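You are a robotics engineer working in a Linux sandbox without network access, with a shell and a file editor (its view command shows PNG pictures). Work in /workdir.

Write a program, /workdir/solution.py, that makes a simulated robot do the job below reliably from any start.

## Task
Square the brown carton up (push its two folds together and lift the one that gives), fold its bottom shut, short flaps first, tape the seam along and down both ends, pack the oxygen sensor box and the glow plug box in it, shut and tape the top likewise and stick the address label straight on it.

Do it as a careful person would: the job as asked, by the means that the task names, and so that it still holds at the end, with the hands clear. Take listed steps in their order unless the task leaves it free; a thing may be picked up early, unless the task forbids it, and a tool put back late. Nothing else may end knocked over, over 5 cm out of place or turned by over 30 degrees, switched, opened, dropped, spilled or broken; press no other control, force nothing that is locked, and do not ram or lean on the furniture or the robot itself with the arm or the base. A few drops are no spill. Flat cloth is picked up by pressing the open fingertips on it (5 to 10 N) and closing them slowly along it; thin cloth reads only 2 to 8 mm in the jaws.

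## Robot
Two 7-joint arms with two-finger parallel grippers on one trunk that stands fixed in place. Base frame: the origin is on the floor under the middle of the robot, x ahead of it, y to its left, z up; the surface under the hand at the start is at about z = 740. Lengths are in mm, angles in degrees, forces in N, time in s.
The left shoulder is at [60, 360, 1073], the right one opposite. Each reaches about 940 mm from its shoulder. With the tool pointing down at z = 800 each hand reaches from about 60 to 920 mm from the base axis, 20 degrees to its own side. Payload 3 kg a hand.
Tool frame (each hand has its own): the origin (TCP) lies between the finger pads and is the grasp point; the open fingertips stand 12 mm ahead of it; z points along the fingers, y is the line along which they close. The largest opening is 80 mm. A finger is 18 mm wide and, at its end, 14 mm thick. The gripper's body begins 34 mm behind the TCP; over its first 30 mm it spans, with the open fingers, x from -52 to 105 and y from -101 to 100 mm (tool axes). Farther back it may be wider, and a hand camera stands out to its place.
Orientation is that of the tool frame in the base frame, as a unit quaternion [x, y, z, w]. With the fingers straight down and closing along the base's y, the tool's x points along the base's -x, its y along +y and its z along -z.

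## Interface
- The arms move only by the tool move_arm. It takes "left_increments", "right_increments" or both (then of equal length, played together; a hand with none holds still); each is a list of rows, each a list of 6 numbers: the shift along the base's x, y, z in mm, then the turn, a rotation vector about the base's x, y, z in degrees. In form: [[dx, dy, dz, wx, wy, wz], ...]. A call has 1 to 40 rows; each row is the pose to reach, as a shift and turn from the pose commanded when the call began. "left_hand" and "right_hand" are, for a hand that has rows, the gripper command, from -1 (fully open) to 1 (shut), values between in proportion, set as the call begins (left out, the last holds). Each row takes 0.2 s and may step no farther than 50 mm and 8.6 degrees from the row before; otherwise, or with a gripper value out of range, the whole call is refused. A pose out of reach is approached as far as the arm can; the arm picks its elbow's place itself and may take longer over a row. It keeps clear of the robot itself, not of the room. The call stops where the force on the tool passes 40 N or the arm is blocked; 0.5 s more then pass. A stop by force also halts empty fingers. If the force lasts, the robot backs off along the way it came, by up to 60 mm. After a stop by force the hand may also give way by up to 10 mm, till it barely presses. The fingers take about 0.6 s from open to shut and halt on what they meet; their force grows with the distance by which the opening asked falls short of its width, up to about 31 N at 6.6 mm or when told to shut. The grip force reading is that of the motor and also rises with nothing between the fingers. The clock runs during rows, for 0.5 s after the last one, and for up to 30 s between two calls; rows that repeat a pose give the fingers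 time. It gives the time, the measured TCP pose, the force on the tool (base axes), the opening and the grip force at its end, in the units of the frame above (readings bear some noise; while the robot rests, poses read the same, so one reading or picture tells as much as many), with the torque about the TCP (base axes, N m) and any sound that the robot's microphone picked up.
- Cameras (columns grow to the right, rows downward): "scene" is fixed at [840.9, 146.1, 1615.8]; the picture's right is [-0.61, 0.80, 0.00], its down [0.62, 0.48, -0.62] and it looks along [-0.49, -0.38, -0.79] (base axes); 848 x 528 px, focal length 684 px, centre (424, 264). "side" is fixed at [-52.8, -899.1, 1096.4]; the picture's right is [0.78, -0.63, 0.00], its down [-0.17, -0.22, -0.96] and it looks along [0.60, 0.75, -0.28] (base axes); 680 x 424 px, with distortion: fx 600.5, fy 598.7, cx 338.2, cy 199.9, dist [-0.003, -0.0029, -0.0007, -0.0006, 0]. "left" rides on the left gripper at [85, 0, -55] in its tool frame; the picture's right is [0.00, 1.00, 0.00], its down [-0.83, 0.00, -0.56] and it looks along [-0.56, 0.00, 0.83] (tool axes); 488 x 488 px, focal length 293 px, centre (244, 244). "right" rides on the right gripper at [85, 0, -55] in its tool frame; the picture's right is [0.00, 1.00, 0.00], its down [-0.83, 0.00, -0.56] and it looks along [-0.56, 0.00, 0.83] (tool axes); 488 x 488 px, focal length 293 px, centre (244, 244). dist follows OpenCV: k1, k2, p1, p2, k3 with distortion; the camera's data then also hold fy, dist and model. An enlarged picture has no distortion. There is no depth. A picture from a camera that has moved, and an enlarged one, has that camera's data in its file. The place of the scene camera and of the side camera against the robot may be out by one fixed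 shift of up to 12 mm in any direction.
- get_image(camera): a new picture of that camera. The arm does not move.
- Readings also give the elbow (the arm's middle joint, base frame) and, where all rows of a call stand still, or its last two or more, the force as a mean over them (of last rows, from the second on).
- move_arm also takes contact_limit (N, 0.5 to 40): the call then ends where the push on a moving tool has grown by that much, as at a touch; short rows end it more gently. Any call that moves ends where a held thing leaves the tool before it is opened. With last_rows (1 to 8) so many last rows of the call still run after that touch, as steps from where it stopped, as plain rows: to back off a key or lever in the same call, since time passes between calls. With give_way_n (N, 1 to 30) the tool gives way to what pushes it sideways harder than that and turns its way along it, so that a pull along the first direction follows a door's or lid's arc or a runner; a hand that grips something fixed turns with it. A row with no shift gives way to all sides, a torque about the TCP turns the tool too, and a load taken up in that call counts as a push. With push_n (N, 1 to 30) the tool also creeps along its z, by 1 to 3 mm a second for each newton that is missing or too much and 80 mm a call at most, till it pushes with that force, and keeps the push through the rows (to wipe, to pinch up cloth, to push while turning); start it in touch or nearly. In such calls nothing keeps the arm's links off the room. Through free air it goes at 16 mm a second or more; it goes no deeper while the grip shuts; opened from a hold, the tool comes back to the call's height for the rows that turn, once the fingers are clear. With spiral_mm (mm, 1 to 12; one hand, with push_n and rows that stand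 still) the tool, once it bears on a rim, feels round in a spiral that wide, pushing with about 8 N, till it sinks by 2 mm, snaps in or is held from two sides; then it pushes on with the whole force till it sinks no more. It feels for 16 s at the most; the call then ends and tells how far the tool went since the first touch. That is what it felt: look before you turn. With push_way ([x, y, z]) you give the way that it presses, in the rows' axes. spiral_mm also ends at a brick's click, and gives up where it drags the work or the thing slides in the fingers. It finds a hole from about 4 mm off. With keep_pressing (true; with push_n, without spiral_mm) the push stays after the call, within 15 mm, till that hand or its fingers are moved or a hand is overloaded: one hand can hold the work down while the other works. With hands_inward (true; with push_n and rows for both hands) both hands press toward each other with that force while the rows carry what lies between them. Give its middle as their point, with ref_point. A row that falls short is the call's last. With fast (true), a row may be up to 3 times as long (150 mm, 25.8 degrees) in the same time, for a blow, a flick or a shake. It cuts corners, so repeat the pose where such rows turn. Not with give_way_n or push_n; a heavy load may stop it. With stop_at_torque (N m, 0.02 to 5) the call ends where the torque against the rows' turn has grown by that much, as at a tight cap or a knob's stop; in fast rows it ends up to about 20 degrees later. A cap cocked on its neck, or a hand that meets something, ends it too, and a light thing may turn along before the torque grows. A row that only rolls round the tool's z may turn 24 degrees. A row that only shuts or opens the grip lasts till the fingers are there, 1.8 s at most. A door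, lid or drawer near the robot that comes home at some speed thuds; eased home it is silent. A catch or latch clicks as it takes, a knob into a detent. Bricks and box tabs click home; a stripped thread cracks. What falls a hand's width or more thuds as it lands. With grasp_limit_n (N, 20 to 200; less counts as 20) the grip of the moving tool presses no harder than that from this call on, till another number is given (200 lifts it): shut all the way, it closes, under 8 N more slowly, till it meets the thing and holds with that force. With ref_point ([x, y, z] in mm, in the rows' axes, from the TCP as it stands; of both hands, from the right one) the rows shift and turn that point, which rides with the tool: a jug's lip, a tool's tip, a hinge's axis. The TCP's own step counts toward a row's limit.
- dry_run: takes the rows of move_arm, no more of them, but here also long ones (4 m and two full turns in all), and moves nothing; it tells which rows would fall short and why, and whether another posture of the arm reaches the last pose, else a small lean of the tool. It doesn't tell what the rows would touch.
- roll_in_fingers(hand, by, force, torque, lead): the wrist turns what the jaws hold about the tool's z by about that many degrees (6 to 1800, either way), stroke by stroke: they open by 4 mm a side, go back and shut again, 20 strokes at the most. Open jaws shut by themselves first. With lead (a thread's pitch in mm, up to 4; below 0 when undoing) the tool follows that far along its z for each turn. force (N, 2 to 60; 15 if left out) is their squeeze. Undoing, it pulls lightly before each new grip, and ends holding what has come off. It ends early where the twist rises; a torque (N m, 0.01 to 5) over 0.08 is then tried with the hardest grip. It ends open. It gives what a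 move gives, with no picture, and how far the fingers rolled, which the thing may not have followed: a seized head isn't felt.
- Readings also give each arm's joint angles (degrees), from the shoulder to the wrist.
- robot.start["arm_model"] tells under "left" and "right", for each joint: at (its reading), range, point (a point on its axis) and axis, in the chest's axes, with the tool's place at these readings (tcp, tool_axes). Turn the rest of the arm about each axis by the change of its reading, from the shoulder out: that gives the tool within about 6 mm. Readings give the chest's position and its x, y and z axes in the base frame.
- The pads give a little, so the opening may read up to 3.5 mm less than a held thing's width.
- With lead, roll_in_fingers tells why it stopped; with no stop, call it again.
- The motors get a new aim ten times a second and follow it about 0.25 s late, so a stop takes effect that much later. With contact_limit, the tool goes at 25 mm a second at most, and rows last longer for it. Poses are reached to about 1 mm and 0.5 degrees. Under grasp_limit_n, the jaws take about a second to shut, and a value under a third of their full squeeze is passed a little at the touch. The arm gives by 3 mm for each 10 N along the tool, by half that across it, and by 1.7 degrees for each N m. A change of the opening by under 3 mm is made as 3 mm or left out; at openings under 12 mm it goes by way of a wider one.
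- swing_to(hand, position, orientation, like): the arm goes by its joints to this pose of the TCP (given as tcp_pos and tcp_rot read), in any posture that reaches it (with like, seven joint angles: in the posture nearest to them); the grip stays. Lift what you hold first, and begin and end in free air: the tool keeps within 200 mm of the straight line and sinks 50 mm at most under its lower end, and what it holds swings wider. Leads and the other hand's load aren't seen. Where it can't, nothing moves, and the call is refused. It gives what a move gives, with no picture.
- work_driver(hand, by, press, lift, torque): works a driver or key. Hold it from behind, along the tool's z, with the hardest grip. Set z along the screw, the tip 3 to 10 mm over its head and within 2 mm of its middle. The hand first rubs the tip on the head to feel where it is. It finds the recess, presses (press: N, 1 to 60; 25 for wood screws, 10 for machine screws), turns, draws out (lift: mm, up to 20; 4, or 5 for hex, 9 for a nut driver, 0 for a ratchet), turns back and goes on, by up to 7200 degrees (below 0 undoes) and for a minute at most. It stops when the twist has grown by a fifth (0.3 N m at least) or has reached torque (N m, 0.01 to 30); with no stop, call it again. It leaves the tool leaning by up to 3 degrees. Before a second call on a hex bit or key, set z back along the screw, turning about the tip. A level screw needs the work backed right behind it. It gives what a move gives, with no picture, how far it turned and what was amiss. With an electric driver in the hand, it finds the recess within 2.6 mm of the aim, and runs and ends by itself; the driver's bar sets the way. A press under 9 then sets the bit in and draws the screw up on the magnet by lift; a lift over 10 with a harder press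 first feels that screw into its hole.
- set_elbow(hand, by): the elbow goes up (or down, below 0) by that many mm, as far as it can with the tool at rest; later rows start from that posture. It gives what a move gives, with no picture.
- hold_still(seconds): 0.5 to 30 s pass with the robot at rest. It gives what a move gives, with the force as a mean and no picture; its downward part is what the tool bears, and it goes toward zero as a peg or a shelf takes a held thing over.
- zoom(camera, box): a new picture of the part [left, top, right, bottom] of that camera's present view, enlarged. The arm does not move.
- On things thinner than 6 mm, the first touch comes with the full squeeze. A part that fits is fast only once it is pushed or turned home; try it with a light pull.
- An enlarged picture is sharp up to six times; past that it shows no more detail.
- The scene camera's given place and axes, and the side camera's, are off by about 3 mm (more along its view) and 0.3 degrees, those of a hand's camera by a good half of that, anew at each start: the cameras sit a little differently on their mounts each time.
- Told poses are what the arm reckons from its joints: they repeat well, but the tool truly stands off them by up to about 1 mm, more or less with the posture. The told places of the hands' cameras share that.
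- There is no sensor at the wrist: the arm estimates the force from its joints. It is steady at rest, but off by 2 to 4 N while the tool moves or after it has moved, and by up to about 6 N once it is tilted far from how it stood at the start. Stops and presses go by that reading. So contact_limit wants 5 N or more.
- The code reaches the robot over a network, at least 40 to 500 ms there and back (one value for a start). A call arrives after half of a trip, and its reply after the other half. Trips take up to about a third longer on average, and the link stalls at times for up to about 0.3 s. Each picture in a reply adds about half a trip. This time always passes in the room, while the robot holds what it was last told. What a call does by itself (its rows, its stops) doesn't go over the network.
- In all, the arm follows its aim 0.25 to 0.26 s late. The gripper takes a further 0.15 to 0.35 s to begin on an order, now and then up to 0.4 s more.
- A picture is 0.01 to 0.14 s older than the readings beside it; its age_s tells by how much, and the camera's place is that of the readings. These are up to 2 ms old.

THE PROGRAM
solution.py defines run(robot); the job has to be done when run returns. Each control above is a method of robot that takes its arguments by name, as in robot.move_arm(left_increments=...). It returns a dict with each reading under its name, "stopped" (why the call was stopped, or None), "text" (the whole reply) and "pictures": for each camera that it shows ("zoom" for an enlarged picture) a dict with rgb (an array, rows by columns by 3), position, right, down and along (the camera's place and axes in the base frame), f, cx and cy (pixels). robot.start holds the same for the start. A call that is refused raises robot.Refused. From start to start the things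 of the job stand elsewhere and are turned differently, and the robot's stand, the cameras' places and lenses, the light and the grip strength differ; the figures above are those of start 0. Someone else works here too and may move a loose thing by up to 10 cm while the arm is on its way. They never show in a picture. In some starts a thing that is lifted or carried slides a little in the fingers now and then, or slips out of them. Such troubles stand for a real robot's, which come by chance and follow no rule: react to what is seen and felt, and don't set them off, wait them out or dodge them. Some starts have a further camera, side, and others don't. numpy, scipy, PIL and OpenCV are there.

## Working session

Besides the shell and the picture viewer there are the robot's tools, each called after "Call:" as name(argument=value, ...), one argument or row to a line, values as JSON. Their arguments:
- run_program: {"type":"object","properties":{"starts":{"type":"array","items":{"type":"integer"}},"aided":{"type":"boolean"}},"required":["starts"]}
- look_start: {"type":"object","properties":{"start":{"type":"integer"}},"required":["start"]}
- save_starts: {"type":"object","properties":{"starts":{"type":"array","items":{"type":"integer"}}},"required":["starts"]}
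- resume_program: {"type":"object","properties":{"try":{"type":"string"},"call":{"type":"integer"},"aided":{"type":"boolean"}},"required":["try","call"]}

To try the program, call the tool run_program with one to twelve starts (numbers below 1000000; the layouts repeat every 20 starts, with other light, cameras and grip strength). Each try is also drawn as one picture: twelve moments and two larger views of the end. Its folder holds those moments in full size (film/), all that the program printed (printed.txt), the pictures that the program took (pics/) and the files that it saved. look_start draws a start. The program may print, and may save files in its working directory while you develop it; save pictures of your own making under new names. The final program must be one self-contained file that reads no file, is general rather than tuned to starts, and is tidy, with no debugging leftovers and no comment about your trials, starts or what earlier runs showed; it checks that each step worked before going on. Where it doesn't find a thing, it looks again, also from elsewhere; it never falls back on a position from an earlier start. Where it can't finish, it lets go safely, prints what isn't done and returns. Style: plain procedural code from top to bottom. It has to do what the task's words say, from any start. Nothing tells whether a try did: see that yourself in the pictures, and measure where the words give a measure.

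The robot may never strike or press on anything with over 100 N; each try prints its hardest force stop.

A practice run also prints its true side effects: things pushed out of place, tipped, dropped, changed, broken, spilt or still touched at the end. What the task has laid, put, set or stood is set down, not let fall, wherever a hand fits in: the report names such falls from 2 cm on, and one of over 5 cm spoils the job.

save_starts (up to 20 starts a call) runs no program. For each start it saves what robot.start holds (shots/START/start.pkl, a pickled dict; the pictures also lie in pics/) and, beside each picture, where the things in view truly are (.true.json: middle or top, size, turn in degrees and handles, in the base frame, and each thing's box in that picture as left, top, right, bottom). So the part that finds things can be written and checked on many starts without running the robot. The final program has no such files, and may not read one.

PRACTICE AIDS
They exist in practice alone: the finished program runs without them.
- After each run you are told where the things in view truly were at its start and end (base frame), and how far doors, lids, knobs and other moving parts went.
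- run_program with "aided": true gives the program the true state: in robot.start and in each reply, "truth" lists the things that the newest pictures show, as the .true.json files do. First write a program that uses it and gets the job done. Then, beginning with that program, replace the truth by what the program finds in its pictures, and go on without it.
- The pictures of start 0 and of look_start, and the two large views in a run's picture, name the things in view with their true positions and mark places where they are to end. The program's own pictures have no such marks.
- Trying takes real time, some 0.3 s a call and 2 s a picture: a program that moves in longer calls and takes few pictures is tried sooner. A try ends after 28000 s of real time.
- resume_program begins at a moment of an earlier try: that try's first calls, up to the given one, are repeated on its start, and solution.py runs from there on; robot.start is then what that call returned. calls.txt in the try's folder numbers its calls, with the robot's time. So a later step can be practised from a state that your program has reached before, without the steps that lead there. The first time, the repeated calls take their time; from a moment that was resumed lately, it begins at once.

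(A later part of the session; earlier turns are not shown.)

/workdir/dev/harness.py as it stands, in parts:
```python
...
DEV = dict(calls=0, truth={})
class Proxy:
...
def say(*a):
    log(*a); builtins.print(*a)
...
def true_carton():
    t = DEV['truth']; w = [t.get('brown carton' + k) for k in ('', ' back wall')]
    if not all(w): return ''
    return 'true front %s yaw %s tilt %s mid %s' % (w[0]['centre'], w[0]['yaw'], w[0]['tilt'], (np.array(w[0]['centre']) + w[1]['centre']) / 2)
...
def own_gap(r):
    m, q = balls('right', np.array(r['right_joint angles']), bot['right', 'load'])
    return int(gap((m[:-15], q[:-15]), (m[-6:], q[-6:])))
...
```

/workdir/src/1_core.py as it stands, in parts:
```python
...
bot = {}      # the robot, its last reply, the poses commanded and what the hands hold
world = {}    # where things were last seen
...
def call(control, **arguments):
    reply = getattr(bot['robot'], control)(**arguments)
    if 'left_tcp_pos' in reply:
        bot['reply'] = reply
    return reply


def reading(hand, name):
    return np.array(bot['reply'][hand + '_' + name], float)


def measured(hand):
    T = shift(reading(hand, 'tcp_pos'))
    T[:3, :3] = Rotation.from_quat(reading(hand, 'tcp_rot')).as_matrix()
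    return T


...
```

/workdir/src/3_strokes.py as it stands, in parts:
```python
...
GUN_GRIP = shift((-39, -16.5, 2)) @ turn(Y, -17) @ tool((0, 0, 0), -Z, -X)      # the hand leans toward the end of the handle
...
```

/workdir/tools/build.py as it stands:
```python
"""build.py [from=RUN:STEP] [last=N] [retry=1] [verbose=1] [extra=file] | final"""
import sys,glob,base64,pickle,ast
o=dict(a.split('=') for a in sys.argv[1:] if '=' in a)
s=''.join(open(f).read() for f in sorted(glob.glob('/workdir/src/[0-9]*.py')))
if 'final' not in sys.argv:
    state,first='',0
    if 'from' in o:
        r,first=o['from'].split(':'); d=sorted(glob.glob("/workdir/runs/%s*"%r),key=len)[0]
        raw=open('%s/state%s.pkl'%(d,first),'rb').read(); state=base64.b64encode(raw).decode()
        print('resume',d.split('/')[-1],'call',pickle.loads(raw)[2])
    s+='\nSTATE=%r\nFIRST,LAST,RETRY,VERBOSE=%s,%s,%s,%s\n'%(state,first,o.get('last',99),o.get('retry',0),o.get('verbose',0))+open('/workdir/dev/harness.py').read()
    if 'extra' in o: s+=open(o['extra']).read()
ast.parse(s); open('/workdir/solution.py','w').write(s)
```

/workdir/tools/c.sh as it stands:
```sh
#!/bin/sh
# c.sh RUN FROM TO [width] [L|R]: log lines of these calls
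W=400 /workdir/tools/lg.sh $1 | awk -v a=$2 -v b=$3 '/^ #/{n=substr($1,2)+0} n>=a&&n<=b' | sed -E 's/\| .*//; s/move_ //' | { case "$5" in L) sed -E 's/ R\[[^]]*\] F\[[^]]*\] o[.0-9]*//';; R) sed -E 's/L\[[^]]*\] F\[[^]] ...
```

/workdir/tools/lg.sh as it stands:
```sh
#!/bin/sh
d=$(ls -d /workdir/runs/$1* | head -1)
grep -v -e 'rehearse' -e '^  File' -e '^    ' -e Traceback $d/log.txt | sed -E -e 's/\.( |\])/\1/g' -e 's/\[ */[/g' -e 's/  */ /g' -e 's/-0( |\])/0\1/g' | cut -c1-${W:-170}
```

View /workdir/runs/117_start60/film.png

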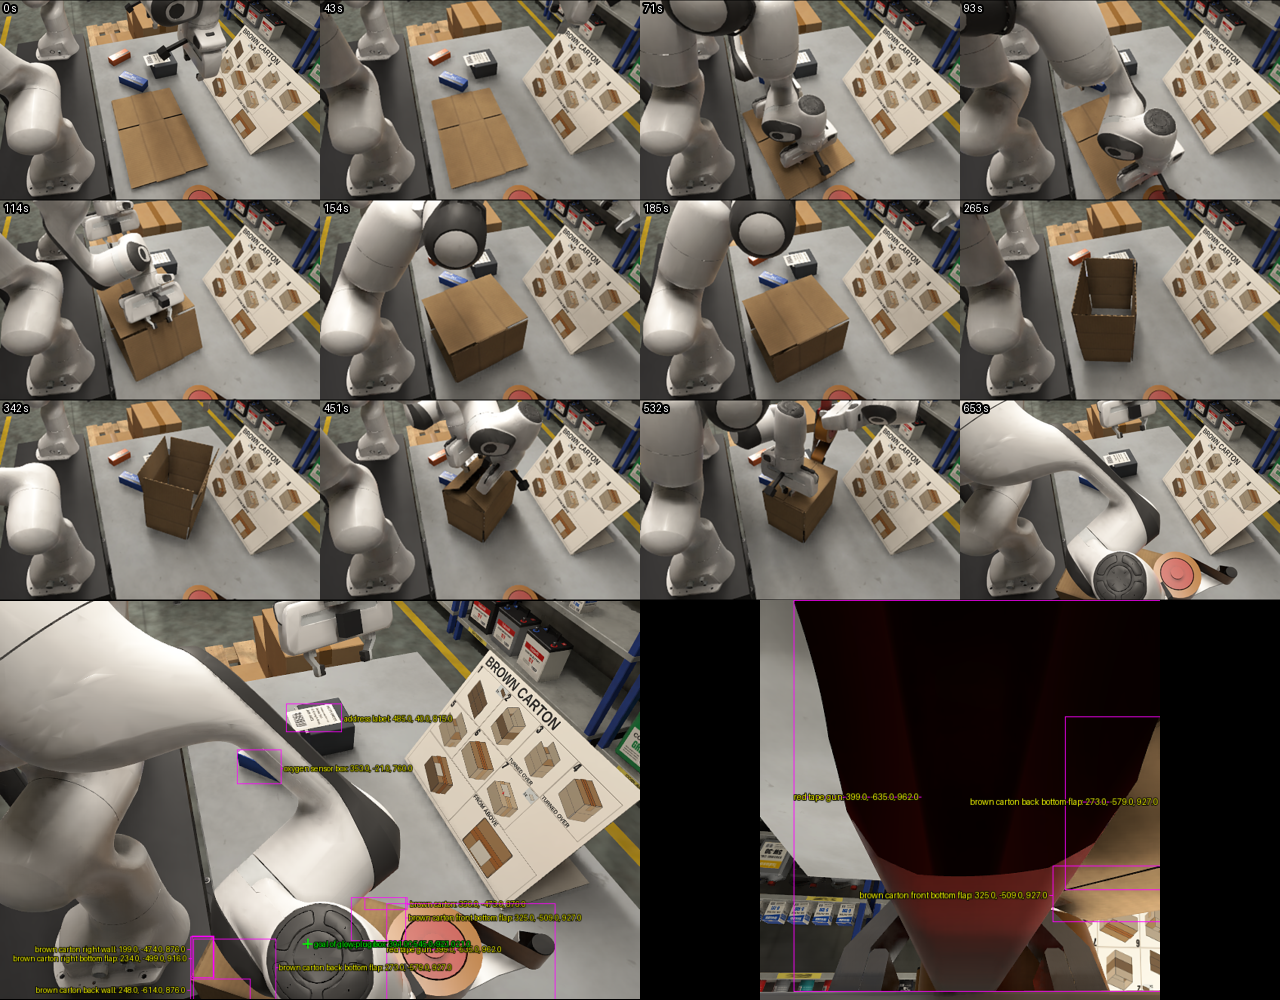

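```bash
cd /workdir && sed -n 176,216p runs/117_start60/calls.txt | cut -c1-170; ls runs/117_start60/pics | tail -6; ls runs/117_start60/film
```

```text
176 511.6 s swing_to
177 515.9 s swing_to
178 516.7 s move_arm
179 516.9 s get_image
180 519.1 s move_arm
181 521.0 s move_arm
182 524.1 s move_arm
183 529.4 s move_arm
184 530.3 s move_arm
185 531.1 s move_arm
186 532.0 s move_arm
187 533.0 s move_arm
188 533.9 s move_arm
189 534.8 s move_arm
190 535.7 s move_arm
191 536.5 s move_arm
192 537.4 s move_arm
193 538.3 s move_arm
194 539.2 s move_arm
195 540.1 s move_arm
196 542.2 s move_arm
197 544.4 s move_arm
198 548.5 s move_arm
199 551.1 s move_arm
200 554.2 s move_arm
201 557.5 s move_arm
202 563.0 s move_arm
203 564.9 s move_arm
204 567.1 s move_arm
205 569.4 s move_arm
206 576.8 s move_arm
207 578.9 s hold_still
208 581.2 s move_arm
209 583.7 s move_arm
210 585.4 s move_arm
211 587.6 s swing_to
212 589.6 s swing_to
213 590.5 s move_arm
214 592.3 s move_arm
215 594.5 s hold_still
216 596.0 s move_arm
202_right.json
202_right.png
204_right.json
204_right.png
213_left.json
213_left.png
00_0s.png
01_43s.png
02_71s.png
03_93s.png
04_114s.png
05_154s.png
06_185s.png
07_265s.png
08_342s.png
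09_451s.png
10_532s.png
11_653s.png
```

```bash
cd /workdir; cat > dev/x_see.py <<'E'

def gun_in_hand(tag):
    for cam in ('scene', 'side', 'left'):
        try: r = call('get_image', camera=cam)
        except Exception: continue
        cv2.imwrite('%s_%s.png' % (tag, cam), r['pictures'][cam]['rgb'][..., ::-1])
    r = call('get_image', camera='right'); cv2.imwrite('%s_right.png' % tag, r['pictures']['right']['rgb'][..., ::-1])
    G = measured('right') @ np.linalg.inv(GUN_GRIP)
    say(tag, 'model', G[:3, 3], 'open', reading('right', 'opening'), reading('right', 'gripper_force'), 'F', reading('right', 'force'), 'M', (reading('right', 'wrist_torque') * 100), {k: v for k, v in DEV['truth'].get('red tape gun', {}).items() if k not in ('name', 'box')}, true_carton())
def run(robot):
    bot.update(robot=Proxy(robot), failures=0); world.update(packed={})
    b, w, _ = pickle.loads(base64.b64decode(STATE)); bot.update(b)
    call('hold_still', seconds=0.5)
    gun_in_hand('a')
E
python3 tools/build.py from=116_start40:6 extra=dev/x_see.py
```

```text
resume 116_start40 call 159
```

Call:
resume_program(
  try="117_start60",
  call=195,
  aided=true,
)

```text
start 60: the program ran to its end; ended at 543 s after 5 calls; force stops 0; side effects: order carton back bottom is still touched; order carton front bottom is still touched; order gun is still touched; picture: runs/118_start60/film.png
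truly, at the start (base frame, mm): brown carton middle [370.0, -215.0, 742.0], turned -90.0 degrees; oxygen sensor box middle [353.0, -21.0, 760.0], turned 133.0 degrees; brown carton inside top [325.0, -215.0, 828.0], turned -90.0 degrees; glow plug box middle [326.0, 179.0, 757.0], turned -155.0 degrees; address label middle [485.0, 40.0, 815.0], turned -90.0 degrees; label feeder middle [511.0, 40.0, 777.0], turned -90.0 degrees; brown carton back top flap middle [464.0, -385.0, 752.0], turned to 0.0 degrees (shut 90.0, open 0.0); brown carton right top flap middle [460.0, -420.0, 745.0], turned to -0.0 degrees (shut 90.0, open 0.0); brown carton back wall middle [370.0, -385.0, 752.0], turned to 178.0 degrees (shut 90.0, open 0.0); brown carton front top flap middle [464.0, -215.0, 742.0], turned to 0.0 degrees (shut 90.0, open 0.0); brown carton left top flap middle [460.0, -180.0, 749.0], turned to 0.0 degrees (shut 90.0, open 0.0); brown carton right wall middle [370.0, -420.0, 745.0], turned to 2.0 degrees (shut 90.0, open 0.0); leaflet middle [769.0, -300.0, 873.0], turned -90.0 degrees; brown carton left wall middle [370.0, -180.0, 749.0], turned to 2.0 degrees (shut 90.0, open 0.0); brown carton back bottom flap middle [276.0, -385.0, 752.0], turned to 0.0 degrees (shut 90.0, open 0.0); brown carton right bottom flap middle [280.0, -420.0, 745.0], turned to -0.0 degrees (shut 90.0, open 0.0)
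truly, at the end (base frame, mm): brown carton middle [370.0, -155.0, 876.0], turned -139.0 degrees; oxygen sensor box middle [353.0, -21.0, 760.0], turned 133.0 degrees; brown carton inside top [427.0, -221.0, 921.0], turned -139.0 degrees; glow plug box middle [326.0, 179.0, 757.0], turned -155.0 degrees; address label middle [485.0, 40.0, 815.0], turned -90.0 degrees; brown carton right bottom flap middle [366.0, -275.0, 918.0], turned to 97.1 degrees (shut 90.0, open 0.0); red tape gun middle [558.0, -104.0, 1076.0], turned 35.0 degrees; brown carton right wall middle [333.0, -302.0, 876.0], turned to 88.4 degrees (shut 90.0, open 0.0); brown carton back bottom flap middle [452.0, -257.0, 927.0], turned to 90.5 degrees (shut 90.0, open 0.0); brown carton front bottom flap middle [399.0, -188.0, 927.0], turned to 90.5 degrees (shut 90.0, open 0.0); brown carton back wall middle [480.0, -290.0, 876.0], turned to 91.6 degrees (shut 90.0, open 0.0); brown carton right top flap middle [333.0, -302.0, 787.0], turned to -0.0 degrees (shut 90.0, open 0.0); brown carton left bottom flap middle [484.0, -170.0, 918.0], turned to 96.9 degrees (shut 90.0, open 0.0); brown carton back top flap middle [479.0, -289.0, 783.0], turned to 1.4 degrees (shut 90.0, open 0.0); brown carton front top flap middle [371.0, -156.0, 783.0], turned to 0.9 degrees (shut 90.0, open 0.0); brown carton left wall middle [518.0, -143.0, 876.0], turned to 88.4 degrees (shut 90.0, open 0.0)
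truly, parts that move: brown carton back top flap turns from 90 (shut) to 0 (open) degrees: 0 at the start, -0.4 to 1.4 on the way, 1.4 at the end; brown carton right top flap turns from 90 (shut) to 0 (open) degrees: -0 at the start, -0 to -0 on the way, -0 at the end; brown carton back wall turns from 90 (shut) to 0 (open) degrees: 178 at the start, 45 to 178 on the way, 91.6 at the end; brown carton front top flap turns from 90 (shut) to 0 (open) degrees: 0 at the start, 0 to 1.7 on the way, 0.9 at the end; brown carton left top flap turns from 90 (shut) to 0 (open) degrees: 0 at the start, 0 to 0 on the way, -0 at the end; brown carton right wall turns from 90 (shut) to 0 (open) degrees: 2 at the start, 2 to 135 on the way, 88.4 at the end; brown carton left wall turns from 90 (shut) to 0 (open) degrees: 2 at the start, 2 to 135 on the way, 88.4 at the end; brown carton back bottom flap turns from 90 (shut) to 0 (open) degrees: 0 at the start, -12 to 90.5 on the way, 90.5 at the end
a model [ 556.8 -105.  1072.1] open 22.1 33.5 F [5.8 2.6 4.9] M [ 66. -20.  23.] {'centre': [558.0, -104.0, 1076.0], 'size': [307.0, 125.0, 58.0], 'yaw': 35.0, 'tilt': 90, 'foot_top_z': [921.0, 1231.0], 'handles': [[543.0, -117.0, 1169.0]]} true front [370.0, -155.0, 876.0] yaw -139.0 tilt 90 mid [ 425.  -222.5  876. ]
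```

```bash
cd /workdir && ls runs/118_start60/*.png; python3 - <<'E'
import cv2,numpy as np,os
ims=[]
for n in ('scene','side','left'):
    f='/workdir/runs/118_start60/a_%s.png'%n
    if os.path.exists(f):
        im=cv2.imread(f)
        if n=='scene': im=im[0:330,250:650]
        ims.append(cv2.resize(im,None,fx=500/im.shape[0],fy=500/im.shape[0]))
cv2.imwrite('/workdir/out/t.png',np.hstack(ims))
E
tools/c.sh 116_start40 182 191 150 R
```

```text
runs/118_start60/a_left.png
runs/118_start60/a_right.png
runs/118_start60/a_scene.png
runs/118_start60/a_side.png
runs/118_start60/film.png
 #182 R[568 -100 1062] F[2 1 -5] o22.0 (389, 37) 
 #183 R[544 -121 1127] F[1 0 -4] o22.0 ['heard: rip, rip'] (365, 37) 
 #184 R[544 -121 1126] F[2 0 -4] o22.0 (365, 37) 
 #185 R[544 -121 1124] F[1 0 -3] o22.0 (365, 37) 
 #186 R[544 -120 1121] F[1 -1 -3] o22.0 (364, 37) 
 #187 R[544 -120 1120] F[2 0 -3] o22.0 (364, 37) 
 #188 R[544 -121 1118] F[2 0 -4] o22.0 (364, 37) 
 #189 R[544 -121 1116] F[2 1 -2] o22.0 (363, 37) 
 #190 R[544 -121 1116] F[2 1 4] o22.0 ['heard: rip'] (364, 37) 
 #191 R[545 -121 1116] F[3 1 6] o22.0 (364, 37) 
```

View /workdir/out/t.png

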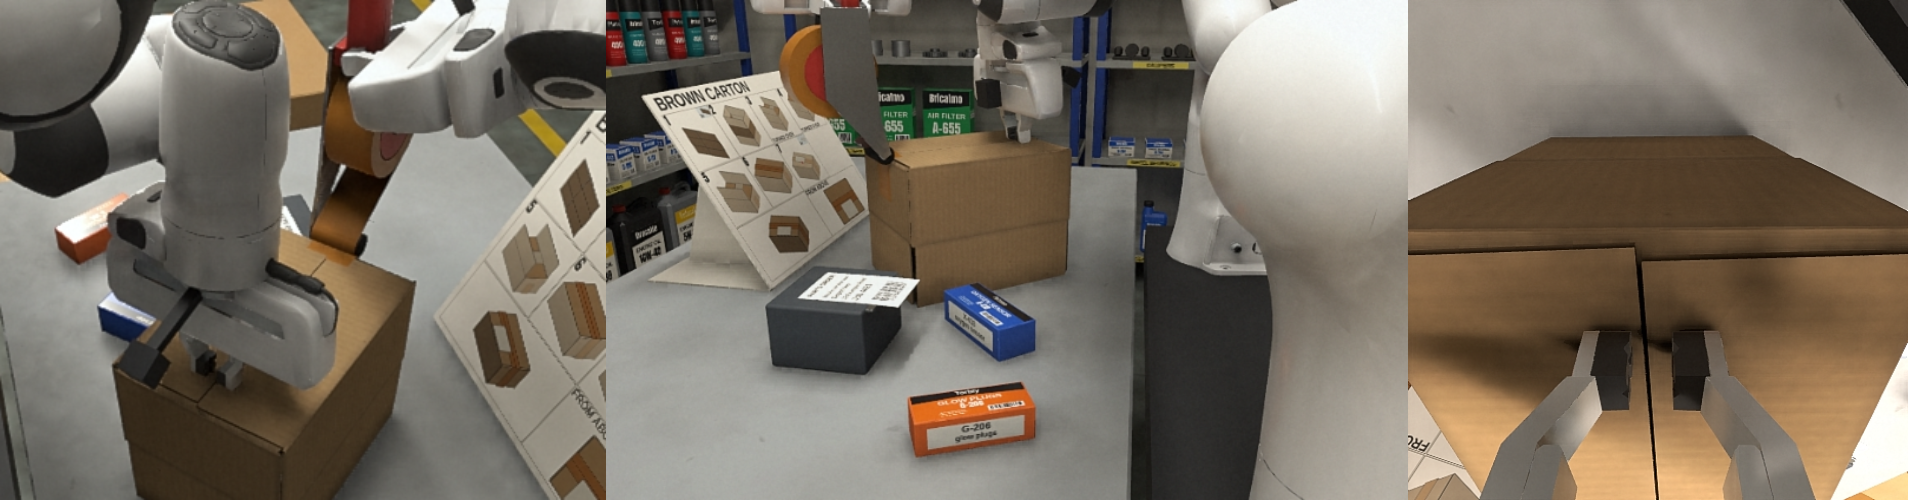

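```bash
cd /workdir && cat >> dev/x_see.py <<'E'
    say(robot.start['text'][:900]); say('own', own_gap(bot['reply']))
E
sed -i "s/b, w, _ = pickle.loads(base64.b64decode(STATE)); bot.update(b)/b, w, _ = pickle.loads(base64.b64decode(STATE)); bot.update(b); bot['right', 'load'] = GUN_LOAD/" dev/x_see.py; python3 tools/build.py from=116_start40:6 extra=dev/x_see.py
```

```text
resume 116_start40 call 159
```

Call:
resume_program(
  try="117_start60",
  call=206,
  aided=true,
)

```text
start 60: the program ran to its end; ended at 579 s after 5 calls; force stops 1, the hardest at 56 N; side effects: order gun is still touched; order carton front bottom is still touched; picture: runs/119_start60/film.png
truly, at the start (base frame, mm): brown carton middle [370.0, -215.0, 742.0], turned -90.0 degrees; oxygen sensor box middle [353.0, -21.0, 760.0], turned 133.0 degrees; brown carton inside top [325.0, -215.0, 828.0], turned -90.0 degrees; glow plug box middle [326.0, 179.0, 757.0], turned -155.0 degrees; address label middle [485.0, 40.0, 815.0], turned -90.0 degrees; label feeder middle [511.0, 40.0, 777.0], turned -90.0 degrees; brown carton back top flap middle [464.0, -385.0, 752.0], turned to 0.0 degrees (shut 90.0, open 0.0); brown carton right top flap middle [460.0, -420.0, 745.0], turned to -0.0 degrees (shut 90.0, open 0.0); brown carton back wall middle [370.0, -385.0, 752.0], turned to 178.0 degrees (shut 90.0, open 0.0); brown carton front top flap middle [464.0, -215.0, 742.0], turned to 0.0 degrees (shut 90.0, open 0.0); brown carton left top flap middle [460.0, -180.0, 749.0], turned to 0.0 degrees (shut 90.0, open 0.0); brown carton right wall middle [370.0, -420.0, 745.0], turned to 2.0 degrees (shut 90.0, open 0.0); leaflet middle [769.0, -300.0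, 873.0], turned -90.0 degrees; brown carton left wall middle [370.0, -180.0, 749.0], turned to 2.0 degrees (shut 90.0, open 0.0); brown carton back bottom flap middle [276.0, -385.0, 752.0], turned to 0.0 degrees (shut 90.0, open 0.0); brown carton right bottom flap middle [280.0, -420.0, 745.0], turned to -0.0 degrees (shut 90.0, open 0.0)
truly, at the end (base frame, mm): brown carton middle [345.0, -464.0, 877.0], turned 146.0 degrees; oxygen sensor box middle [353.0, -21.0, 760.0], turned 133.0 degrees; brown carton inside top [297.0, -536.0, 921.0], turned 146.0 degrees; glow plug box middle [326.0, 179.0, 757.0], turned -155.0 degrees; address label middle [485.0, 40.0, 815.0], turned -90.0 degrees; red tape gun middle [261.0, -377.0, 1017.0], turned 20.0 degrees; brown carton right bottom flap middle [229.0, -492.0, 918.0], turned to 97.3 degrees (shut 90.0, open 0.0); brown carton right wall middle [194.0, -467.0, 876.0], turned to 88.5 degrees (shut 90.0, open 0.0); brown carton front bottom flap middle [321.0, -500.0, 927.0], turned to 90.7 degrees (shut 90.0, open 0.0); brown carton back bottom flap middle [269.0, -570.0, 927.0], turned to 90.1 degrees (shut 90.0, open 0.0); brown carton right top flap middle [195.0, -468.0, 786.0], turned to 1.3 degrees (shut 90.0, open 0.0); label feeder middle [511.0, 40.0, 777.0], turned -90.0 degrees; brown carton back wall middle [245.0, -606.0, 877.0], turned to 91.5 degrees (shut 90.0, open 0.0); brown carton left bottom flap middle [362.0, -579.0, 914.0], turned to 102.8 degrees (shut 90.0, open 0.0); brown carton front top flap middle [346.0, -464.0, 783.0], turned to -0.8 degrees (shut 90.0, open 0.0); brown carton left wall middle [396.0, -603.0, 877.0], turned to 88.5 degrees (shut 90.0, open 0.0)
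truly, parts that move: brown carton back top flap turns from 90 (shut) to 0 (open) degrees: 0 at the start, 0 to 1.4 on the way, 1.2 at the end; brown carton right top flap turns from 90 (shut) to 0 (open) degrees: -0 at the start, -0 to 1.3 on the way, 1.3 at the end; brown carton back wall turns from 90 (shut) to 0 (open) degrees: 178 at the start, 91.5 to 178 on the way, 91.5 at the end; brown carton front top flap turns from 90 (shut) to 0 (open) degrees: 0 at the start, -0.8 to 1 on the way, -0.8 at the end; brown carton left top flap turns from 90 (shut) to 0 (open) degrees: 0 at the start, 0 to 0.3 on the way, 0.3 at the end; brown carton right wall turns from 90 (shut) to 0 (open) degrees: 2 at the start, 2 to 88.5 on the way, 88.5 at the end; brown carton left wall turns from 90 (shut) to 0 (open) degrees: 2 at the start, 2 to 88.5 on the way, 88.5 at the end; brown carton back bottom flap turns from 90 (shut) to 0 (open) degrees: 0 at the start, 0 to 90.5 on the way, 90.1 at the end
a model [ 247.2 -369.7 1018.6] open 22.1 34.6 F [2.6 0.5 0.7] M [-16.  54.  36.] {'centre': [261.0, -377.0, 1017.0], 'size': [307.0, 125.0, 58.0], 'yaw': 20.0, 'tilt': 81, 'foot_top_z': [898.0, 1136.0], 'handles': [[174.0, -411.0, 1036.0]]} true front [345.0, -464.0, 877.0] yaw 146.0 tilt 90 mid [ 295. -535.  877.]
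t: 576.8
left_tcp_pos: [488.6, -150.5, 937.1]
left_tcp_rot: [0.613, 0.767, -0.119, 0.149]
left_force: [-1.5, -1.0, -0.3]
left_wrist_torque: [0.4, 0.06, 0.18]
left_opening: 13.5
left_gripper_force: 0.1
left_joint angles: [41.3, 22.8, 8.6, 115.0, 17.6, 23.9, -43.6]
left_elbow: [200.1, 219.9, 1333.0]
right_tcp_pos: [216.6, -399.0, 1018.9]
right_tcp_rot: [-0.021, 0.756, 0.602, -0.256]
right_force: [1.7, -0.6, 1.7]
right_wrist_torque: [-0.22, 0.5, 0.16]
right_opening: 22.1
right_gripper_force: 34.3
right_joint angles: [-30.6, -11.2, -15.1, 155.5, 21.2, 113.9, -53.6]
right_elbow: [64.0, -387.2, 1397.8]
right joints allow a turn about the tool's z of: [170.0, -160.0]
chest position: [0.1, -0.0, 1073.0]
chest axes: [[1.0, 0.0001, 0.0001], [-0.0001, 1.0, -0.0002], [-0.0001, 0.0002, 1.0]]
stops so far: 1, the hardest at 56 N
stopped in row 34 (right hand): the force on the tool passed its limit at
own 36
```

```bash
cd /workdir && wc -l src/* && cat src/3_strokes.py
```

```text
  170 src/1_core.py
  235 src/2_arms.py
  303 src/3_strokes.py
  462 src/4_vision.py
  648 src/5_steps.py
 1818 total


# ------------------------------------------------------------------ the carton and the strokes that work it
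# The carton's frame lies in the middle of its walls, x along the seam and z toward the end that is worked on.
BOARD = 3.5
LENGTH, WIDTH, FLAP = 240.0, 170.0, 86.0
HALF = np.array([LENGTH / 2 + BOARD, WIDTH / 2 + BOARD, 52.3])     # outside, when shut
SHORT_HINGE = np.array([(LENGTH + BOARD) / 2, 0, 46.0])
LONG_HINGE = np.array([0, (WIDTH + BOARD) / 2, 50.0])
RIM = 137.0                                                       # the height of open flaps
OPEN = np.array([HALF[0], HALF[1], RIM])
TIP, PAD = 12.0, 14.0                                             # a finger's reach past the TCP and its thickness

# The tape gun's frame lies in the middle of its outline, x toward the nose and z along the roll's axle.
ROLLER = np.array([141.5, -50.5, 0])
ROLL, ROLL_RADIUS = np.array([36.0, 9.0, 0]), 53.5
GUN_RESTS = {'plate down': shift(Z * 29), 'plate up': shift(Z * 27) @ turn(Y, -3) @ turn(X, 180),
             'on its roll': shift(Z * 50) @ turn(Y, -21) @ turn(X, -90), 'on its back': shift(Z * 45) @ turn(Y, 7) @ turn(X, 90)}
GUN = np.array([(x, -16.5, 0, 16) for x in range(-115, -20, 25)]
               + [(36 + 26 * cos(a), 9 + 26 * sin(a), 0, 33) for a in range(0, 360, 60)]
               + [(-140, -16.5, 0, 30), (105, -35, -10, 24), (141.5, -50.5, 14, 13), (141.5, -50.5, -14, 13)], float)
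GUN_GRIP = shift((-39, -16.5, 2)) @ turn(Y, -17) @ tool((0, 0, 0), -Z, -X)      # the hand leans toward the end of the handle
GUN_PICK = GUN_RESTS['plate down'] @ GUN_GRIP
GUN_LOAD = np.column_stack([apply(np.linalg.inv(GUN_GRIP), GUN[:, :3]), GUN[:, 3]])

# A box's frame lies under its middle, x along it.
BOX_PLAY = 6.0                                                    # between its sides and the open fingers
BOX_ROOM = np.array([(0, y, 0) for y in (-100, 0, 100)], float)   # the span of the hand that takes it
BOX_LOAD = np.array([(x, 0, 11, 30) for x in (-22, 7, 37, 66)], float)

LABEL_LENGTH, LABEL_WIDTH, FEEDER_HEIGHT = 114.0, 76.0, 75.0
LABEL_OFFSET = -26.0                                              # from the middle of the feeder to that of the label
LABEL_PLACE = np.array([0, -41, HALF[2]])                         # on one long flap
LABEL_LOAD = np.array([(x, 0, z, 24) for x in (-18, 18) for z in (30, 65, 95)], float)


def corners(low, high):
    return np.array(list(itertools.product(*zip(low, high))), float)


def paired(rows):
    """Paths for both hands from rows of (left, right) poses."""
    return dict(zip(HANDS, map(list, zip(*rows))))


def pressing(middle, spot, camera):
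    """The fingertips of both hands come down on a face, on either side of its middle."""
    return {h: [tool(middle + np.multiply(spot, SIDE[h]) + Z * (up + TIP), -Z, camera * SIDE[h]) for up in (170, 50, 9, 5)]
            for h in HANDS}


def flat_press():
    """A lying carton's frame is under the wall that stays down, x toward the left fold."""
    return pressing((-WIDTH / 2, 0, 2 * BOARD), (115, 0, 0), X)


def shut_press(height):
    return pressing(Z * (height + HALF[2]), (80, 66, 0), Y)


def drift(angle):
    """How far the carton is pushed to the right as it opens, which keeps its left wall off the left hand."""
    return np.interp(angle, [15, 55, 90], [0, 30, 100])


def fold_poses(angle, squeeze):
    """Fingers at the two folds of a carton opened by an angle.

    The left wall rises against the back of the left hand; at last the right hand leans over till its back lies on the top."""
    fold = LENGTH / 2 - drift(angle)
    left = turn(Y, np.interp(angle, [60, 100], [0, 18])) @ tool((0, 0, TIP), -Z, X)
    left = raised(left, 2 - apply(left, np.array([[9, 0, TIP]]))[0, 2])
    back = apply(left, np.array([(-9, 0, TIP), (-52, 0, -46), (-52, 0, -81)]))
    wall = (np.maximum(back[:, 2] - BOARD, 0) * -cos(angle) + BOARD) / sin(angle)
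    reach = max(BOARD * sin(angle) - back[0, 0], *(wall - back[:, 0])[1:])
    lean = np.interp(angle, [25, 70, 100], [0, 30, 48])
    out, down = np.array([-cos(lean), 0, sin(lean)]), np.array([-sin(lean), 0, -cos(lean)])
    corner = np.array([fold - LENGTH - WIDTH * cos(angle), 0, BOARD + WIDTH * sin(angle)])
    skin = BOARD * max(sin(angle - lean), sin(lean)) - squeeze
    return shift(X * (fold + reach - squeeze)) @ left, tool(corner + down * (7.4 - TIP) + out * (skin + 9), down, out)


def squaring(angle=2, squeeze=10.0):
    """Down beside the folds, squeeze, and lift the right fold until the walls stand."""
    angles = [angle] + [a for a in (5, 8, 14, *range(20, 101, 10)) if a > angle + 2]
    rows = [[raised(T, z) for T in fold_poses(angle, -11)] for z in (200, 70, 0)]
    return paired(rows + [fold_poses(a, np.interp(a, [8, 20, 40], [squeeze, 3, 0.7])) for a in angles])


def overbending():
    """Board springs back, so the walls are pushed on well past square and eased back."""
    there = [fold_poses(a, 0.7)[1] for a in (100, 109, 118, 127, 135)]
    back = [shift(X * (drift(a) - drift(90))) @ fold_poses(a, -2.5)[1] for a in (130, 120, 110, 100, 90, 80)]
    return {'right': there + back + [shift(way) @ back[-1] for way in ((-30, 0, 50), (-50, 0, 150))]}


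def trimming(angle):
    """Fingertips on the top of the lying carton draw it over the wall below."""
    top, end = WIDTH + 2 * BOARD + TIP, WIDTH * cos(angle) - 40
    ways = (-40, 120), (-40, 25), (-40, -1.5), (end, -1.5), (end, 25), (-40, 120)
    return {'right': [tool((x, 0, top + up), -Z, -X) for x, up in ways]}


def tips_on_walls(axis, spot, camera, clear):
    """Flat fingertips on two opposite walls, or that far clear of them."""
    return [tool(spot + axis * side * (HALF @ axis + TIP + clear), -axis * side, camera) for side in (1, -1)]


def carried(start, end, lift, hull, count=6):
    """Frames from start to end that keep the lowest corner of the hull just over the table."""
    frames = [blend(start, end, part) for part in np.linspace(0, 1, count)]
    floor = apply(start, hull)[:, 2].min()
    return [raised(T, floor + lift - apply(T, hull)[:, 2].min()) for T in frames] + [end]


def rolling(start, end, axis, spot, camera, hull):
    """Squeeze two walls between the fingertips, roll the carton from start to end in the air and let go."""
    def hold(frame, clear, up=0):
        return [raised(frame @ T, up) for T in tips_on_walls(axis, spot, camera, clear)]
    rows = [hold(start, 35, 200), hold(start, 20), hold(start, 4), hold(start, -3.5)]
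    rows += [hold(frame, -3.5) for frame in carried(start, end, 12, hull)]
    return paired(rows + [hold(end, 8), hold(end, 15, 70), hold(end, 40, 220)])


def standing_up(start, end):
    """From lying on a long wall to standing bottom up."""
    lying = start @ shift(Z * HALF[1]) @ turn(X, -90)
    return rolling(lying, end @ shift(Z * RIM), X, np.array([0, -55, 10]), Z - Y, corners(-OPEN, OPEN))


def on_end(frame):
    return frame @ shift(Z * HALF[0]) @ turn(Y, 90)


def turning_on_end(start, end):
    """From standing bottom up to standing on a short wall, the open top toward the robot."""
    return rolling(start @ shift(Z * RIM), on_end(end), Y, np.array([-45, 0, 0]), Z - X, corners(-OPEN, HALF))


def carrying(start, end, flap, offset, spread, skew=0.0, bent=(0, 0)):
    """Pinch the two long flaps, carry the carton from start to end, squaring it on the way, and bend the flaps outward."""
    def hold(frame, up=0, bends=(0, 0), askew=0.0):
        poses = []
        for s, side in ((1, flap), (-1, -flap)):
            hinge = LONG_HINGE * (1, side, 1) + (s * offset + side * LONG_HINGE[1] * sin(askew), 0, up)
            poses.append(frame @ shift(hinge) @ turn(X, side * bends[side < 0]) @ tool(Z * (FLAP - 13), -Z, X * s * offset))
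        return poses
    rows = [hold(start, up, np.clip(bent, -20, 20).tolist(), skew) for up in (120, 45, 0)]
    rows += [hold(frame, 10) for frame in (start, blend(start, end, 0.5), end)] + [hold(end)]
    rows += [hold(end, 0, (bend, bend)) for bend in (-16, -32, -12)] if spread else []
    return paired(rows + [hold(end, 120, (-12 * spread,) * 2)])


def pinching(spread=False):
    return carrying(np.eye(4), np.eye(4), 1, 80, spread)


def flap_point(hinge, outward, angle, radius):
    """A point on the outer face of a flap that is folded in by an angle."""
    return hinge + (Z * cos(angle) - outward * sin(angle)) * radius + (outward * cos(angle) + Z * sin(angle)) * BOARD / 2


def short_flap_folding(camera):
    """One finger of each open hand takes a short flap far past flat, so that it springs back to flat."""
    def poses(angle, radius, up=0):
        reach = 40 + (PAD if angle <= 90 else 0)
        points = {s: flap_point(SHORT_HINGE * (s, 1, 1), X * s, angle, radius) for s in (1, -1)}
        return [tool(point + (reach * s, -33 * camera, TIP + up), -Z, Y * camera) for s, point in points.items()]
    rows = [poses(-14, 62, 140), poses(-14, 62, 45)] + [poses(a, 62) for a in (-14, 0, 15, 30, 45, 60, 75, 90)]
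    rows += [poses(a, r) for a, r in ((105, 46), (120, 42), (135, 39), (150, 38), (177, 38), (140, 40), (115, 40), (91, 40))]
    return paired(rows + [poses(91, 40, 40), poses(91, 40, 200)])


def long_flap_folding():
    """The edges of the fingertips take both long flaps down to flat and ease them back."""
    def poses(angle, up=0):
        lean = np.interp(angle, [0, 90], [8, 25])
        both = []
        for s in (1, -1):
            T = tool((0, 0, 0), -Z * cos(lean) - Y * s * sin(lean), Y * s)
            face = Y * s * cos(angle) + Z * sin(angle)
            edges = apply(T, np.array([(-9, 0, TIP), (9, 0, TIP)]))
            point = flap_point(LONG_HINGE * (1, s, 1), Y * s, angle, 56) + (25 * s, 0, up)
            both.append(shift(point - edges[0] + face * max(0, (edges[0] - edges[1]) @ face)) @ T)
        return both
    rows = [poses(-32, 140), poses(-32, 55)] + [poses(a) for a in (-32, -15, 0, 15, 30, 45, 60, 75, 95, 70, 50, 30)]
    return paired(rows + [poses(10, 130)])


def gun_at(x, height, lean):
    """The hand that holds the gun with its roller over the seam at x, the handle leaning the way it goes, toward -x."""
    return shift((x, 0, HALF[2] + height)) @ tool((0, 0, 0), -Y, X * sin(lean) - Z * cos(lean)) @ shift(-ROLLER) @ GUN_GRIP


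def holding(x, height, y=0.0, camera=178.0, lean=-6.0):
    """The fingertips on both long flaps, the hand leaning toward its camera's side."""
    return shift((x, y, HALF[2] + height + 9 * abs(sin(lean)))) @ turn(Z, camera) @ turn(Y, lean) @ tool(Z * TIP, -Z, X)


def taping():
    """The legs of laying the tape up one end, along the seam and down the other, as (left hand's keys, gun's keys).

    The left hand holds the carton ahead of the gun, makes way for it and then holds behind it, in line with its push.
    The gun yields in the fingers, so its way lies well inside the walls."""
    return {'start': ([(-90, 85)], [(165, 130, 0)]),
            'astride': ([(-90, 25)], []),
            'hold': ([(-90, -6)], []),
            'to wall': ([], [(148, -47, 0)]),
            'up': ([], [(122, -47, 0), (114, -7, 0), (127, 7, 0), (119, 17, 0), (117, 17, 0)]),
            'on top': ([], [(117, 9.5, 0)]),
            'first part': ([], [(76, 9.5, -3), (35, 9.5, -6)]),
            'make way': ([(-90, 45), (-90, 90, 220, 110)], []),
            'second part': ([], [(5, 9, 2), (-25, 8.5, 13), (-55, 8, 25)]),
            'come back': ([(85, 90, 220, 62, 22), (85, 20, 6, 62, 22)], []),
            'hold again': ([(85, -6, 6, 62, 22)], []),
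            'third part': ([], [(-88, 8, 27), (-119, 8.5, 30)]),
            'down': ([], [(-132, 12, 44), (-140, 5, 58), (-139, -5, 64), (-127, -8, 75), (-125, -35, 75)]),
            'cut': ([], [(-125, -37, 40)]),
            'leave': ([(85, 30, 6, 62, 22), (85, 110, 60, 62, 22)], [(-165, -30, 40), (-165, 70, 30)])}


def taping_paths():
    rows = [[None, None]]
    for holds, guns in taping().values():
        for hold, gun in itertools.zip_longest(holds, guns):
            rows.append([holding(*hold) if hold else rows[-1][0], gun_at(*gun) if gun else rows[-1][1]])
    return dict(reversed(paired(rows[1:]).items()))


RIGHTING_LEANS = 25, 32, 40


def righting(lean):
    """The left hand pinches the upper flap of the carton that stands on a short wall, and tips it onto its bottom."""
    start, end = on_end(np.eye(4)), shift((50, 0, HALF[2])) @ turn(Y, 180)
    grip = tool((-SHORT_HINGE[0], 55 - lean, -128), Z * cos(lean) - Y * sin(lean), Y)
    off = [grip @ shift((0, 0, -back)) for back in (40, 70)]
    tipping = [T @ grip for T in carried(start, end, 0, corners(-OPEN, HALF), 10)[:-1]]
    coming, going = [raised(start @ off[1], 170), start @ off[1], start @ off[0]], [end @ off[0], raised(end @ off[1], 70)]
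    return {'left': coming + tipping + going}


def picking(grip, hand):
    return {hand: [raised(grip, z) for z in (230, 70, 0)]}


def toppling(rest):
    """The fingers push the top of the roll, which tips a gun that stands on edge onto its plate."""
    roll, axle = apply(GUN_RESTS[rest], ROLL), GUN_RESTS[rest][:3, 2]
    return {'right': [tool(roll + axle * side + Z * up, -Z, axle)
                      for side, up in ((65, 260), (65, 130), (65, 45), (-28, 45), (-28, 200))]}


def turning_over(goal):
    """Lifted by the end of its handle in a light grip, a gun that lies plate up swivels between the pads until it hangs.

    It is swung past the plumb line, stood on its nose and laid down on its plate at the goal."""
    def grip(x, z, lean):
        return shift((x, 16.5, z)) @ turn(Y, lean) @ tool((0, 0, 0), -Z, -X)
    lifting = [grip(x, z, -17) for x, z in ((-135, 260), (-135, 100), (-135, 28), (-115, 130), (-55, 230), (20, 330))]
    arc = [grip(-145 + 280 * cos(a), 29 + 280 * sin(a), min(45, a)) for a in (55, 40, 25, 12, 3, 0)]
    laying = [grip(-20, 330, lean) for lean in (-17, 45)] + arc + [raised(arc[-1], 200)]
    return {'right': lifting + [goal @ turn(Z, 180) @ T for T in laying]}


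def box_grip(end=0, x=-22, roll=0):
    return turn(Z, end) @ shift((x, 0, 31 + abs(roll) / 6)) @ turn(X, roll) @ tool((0, 0, 0), -Z, X)


def packing(floor, camera=1, hand='left'):
    """A box goes in across the seam, into the middle, where the short flaps miss it.

    The hand only just fits between the long walls."""
    return picking(shift((0, -7 * camera, floor - HALF[2])) @ turn(Z, 90 * camera) @ box_grip(), hand)


def pitched(point, pitch):
    return tool(point, X * cos(pitch) - Z * sin(pitch), Y)


def peeling():
    """Scoop up the end of the label that sticks out of the feeder, and draw it off."""
    end = np.array([LABEL_OFFSET - LABEL_LENGTH / 2, 0, FEEDER_HEIGHT])
    points = (-50, 0, 180), (-40, 0, 70), (-30, 0, 0), (2, 0, 0), (8, 0, 12), (9, 0, 22), (3, 0, 45), (-25, 0, 110), (-50, 0, 180)
    return {'right': [pitched(end + p, 47) for p in points]}


def labelling():
    """The free end goes down first, then the middle; the left hand holds the carton while the fingers peel off."""
    def back(pitch):
        return Z * sin(pitch) - X * cos(pitch)
    far = LABEL_PLACE + X * (LABEL_LENGTH / 2 - 6)
    rows = [pitched(far + back(rest) * 76 + back(pitch) * 33 + Z * up, pitch) for pitch, rest, up in
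            ((47, 57, 120), (47, 57, 25), (47, 57, 15), (47, 50, -1), (50, 35, -1), (55, 20, -1), (62, 0, 1))]
    rows += [shift(way) @ rows[-1] for way in ((-12, 0, -6), (-50, 0, -6), (-60, 0, 130))]
    steady = [tool((95, 62, HALF[2] + TIP + up), -Z, Y) for up in [150, 20] + [-2] * 7 + [150]]
    return {'right': rows, 'left': steady}


def smoothing():
    """The fingertips press the label down, from the end that was laid first."""
    ways = [(44, 90)] + [(x, up) for x in (44, 22, 0, -22, -44) for up in (8, -3, 8)] + [(-44, 130)]
    return {'right': [tool(LABEL_PLACE + (x, 0, TIP + up), -Z, -X) for x, up in ways]}
```

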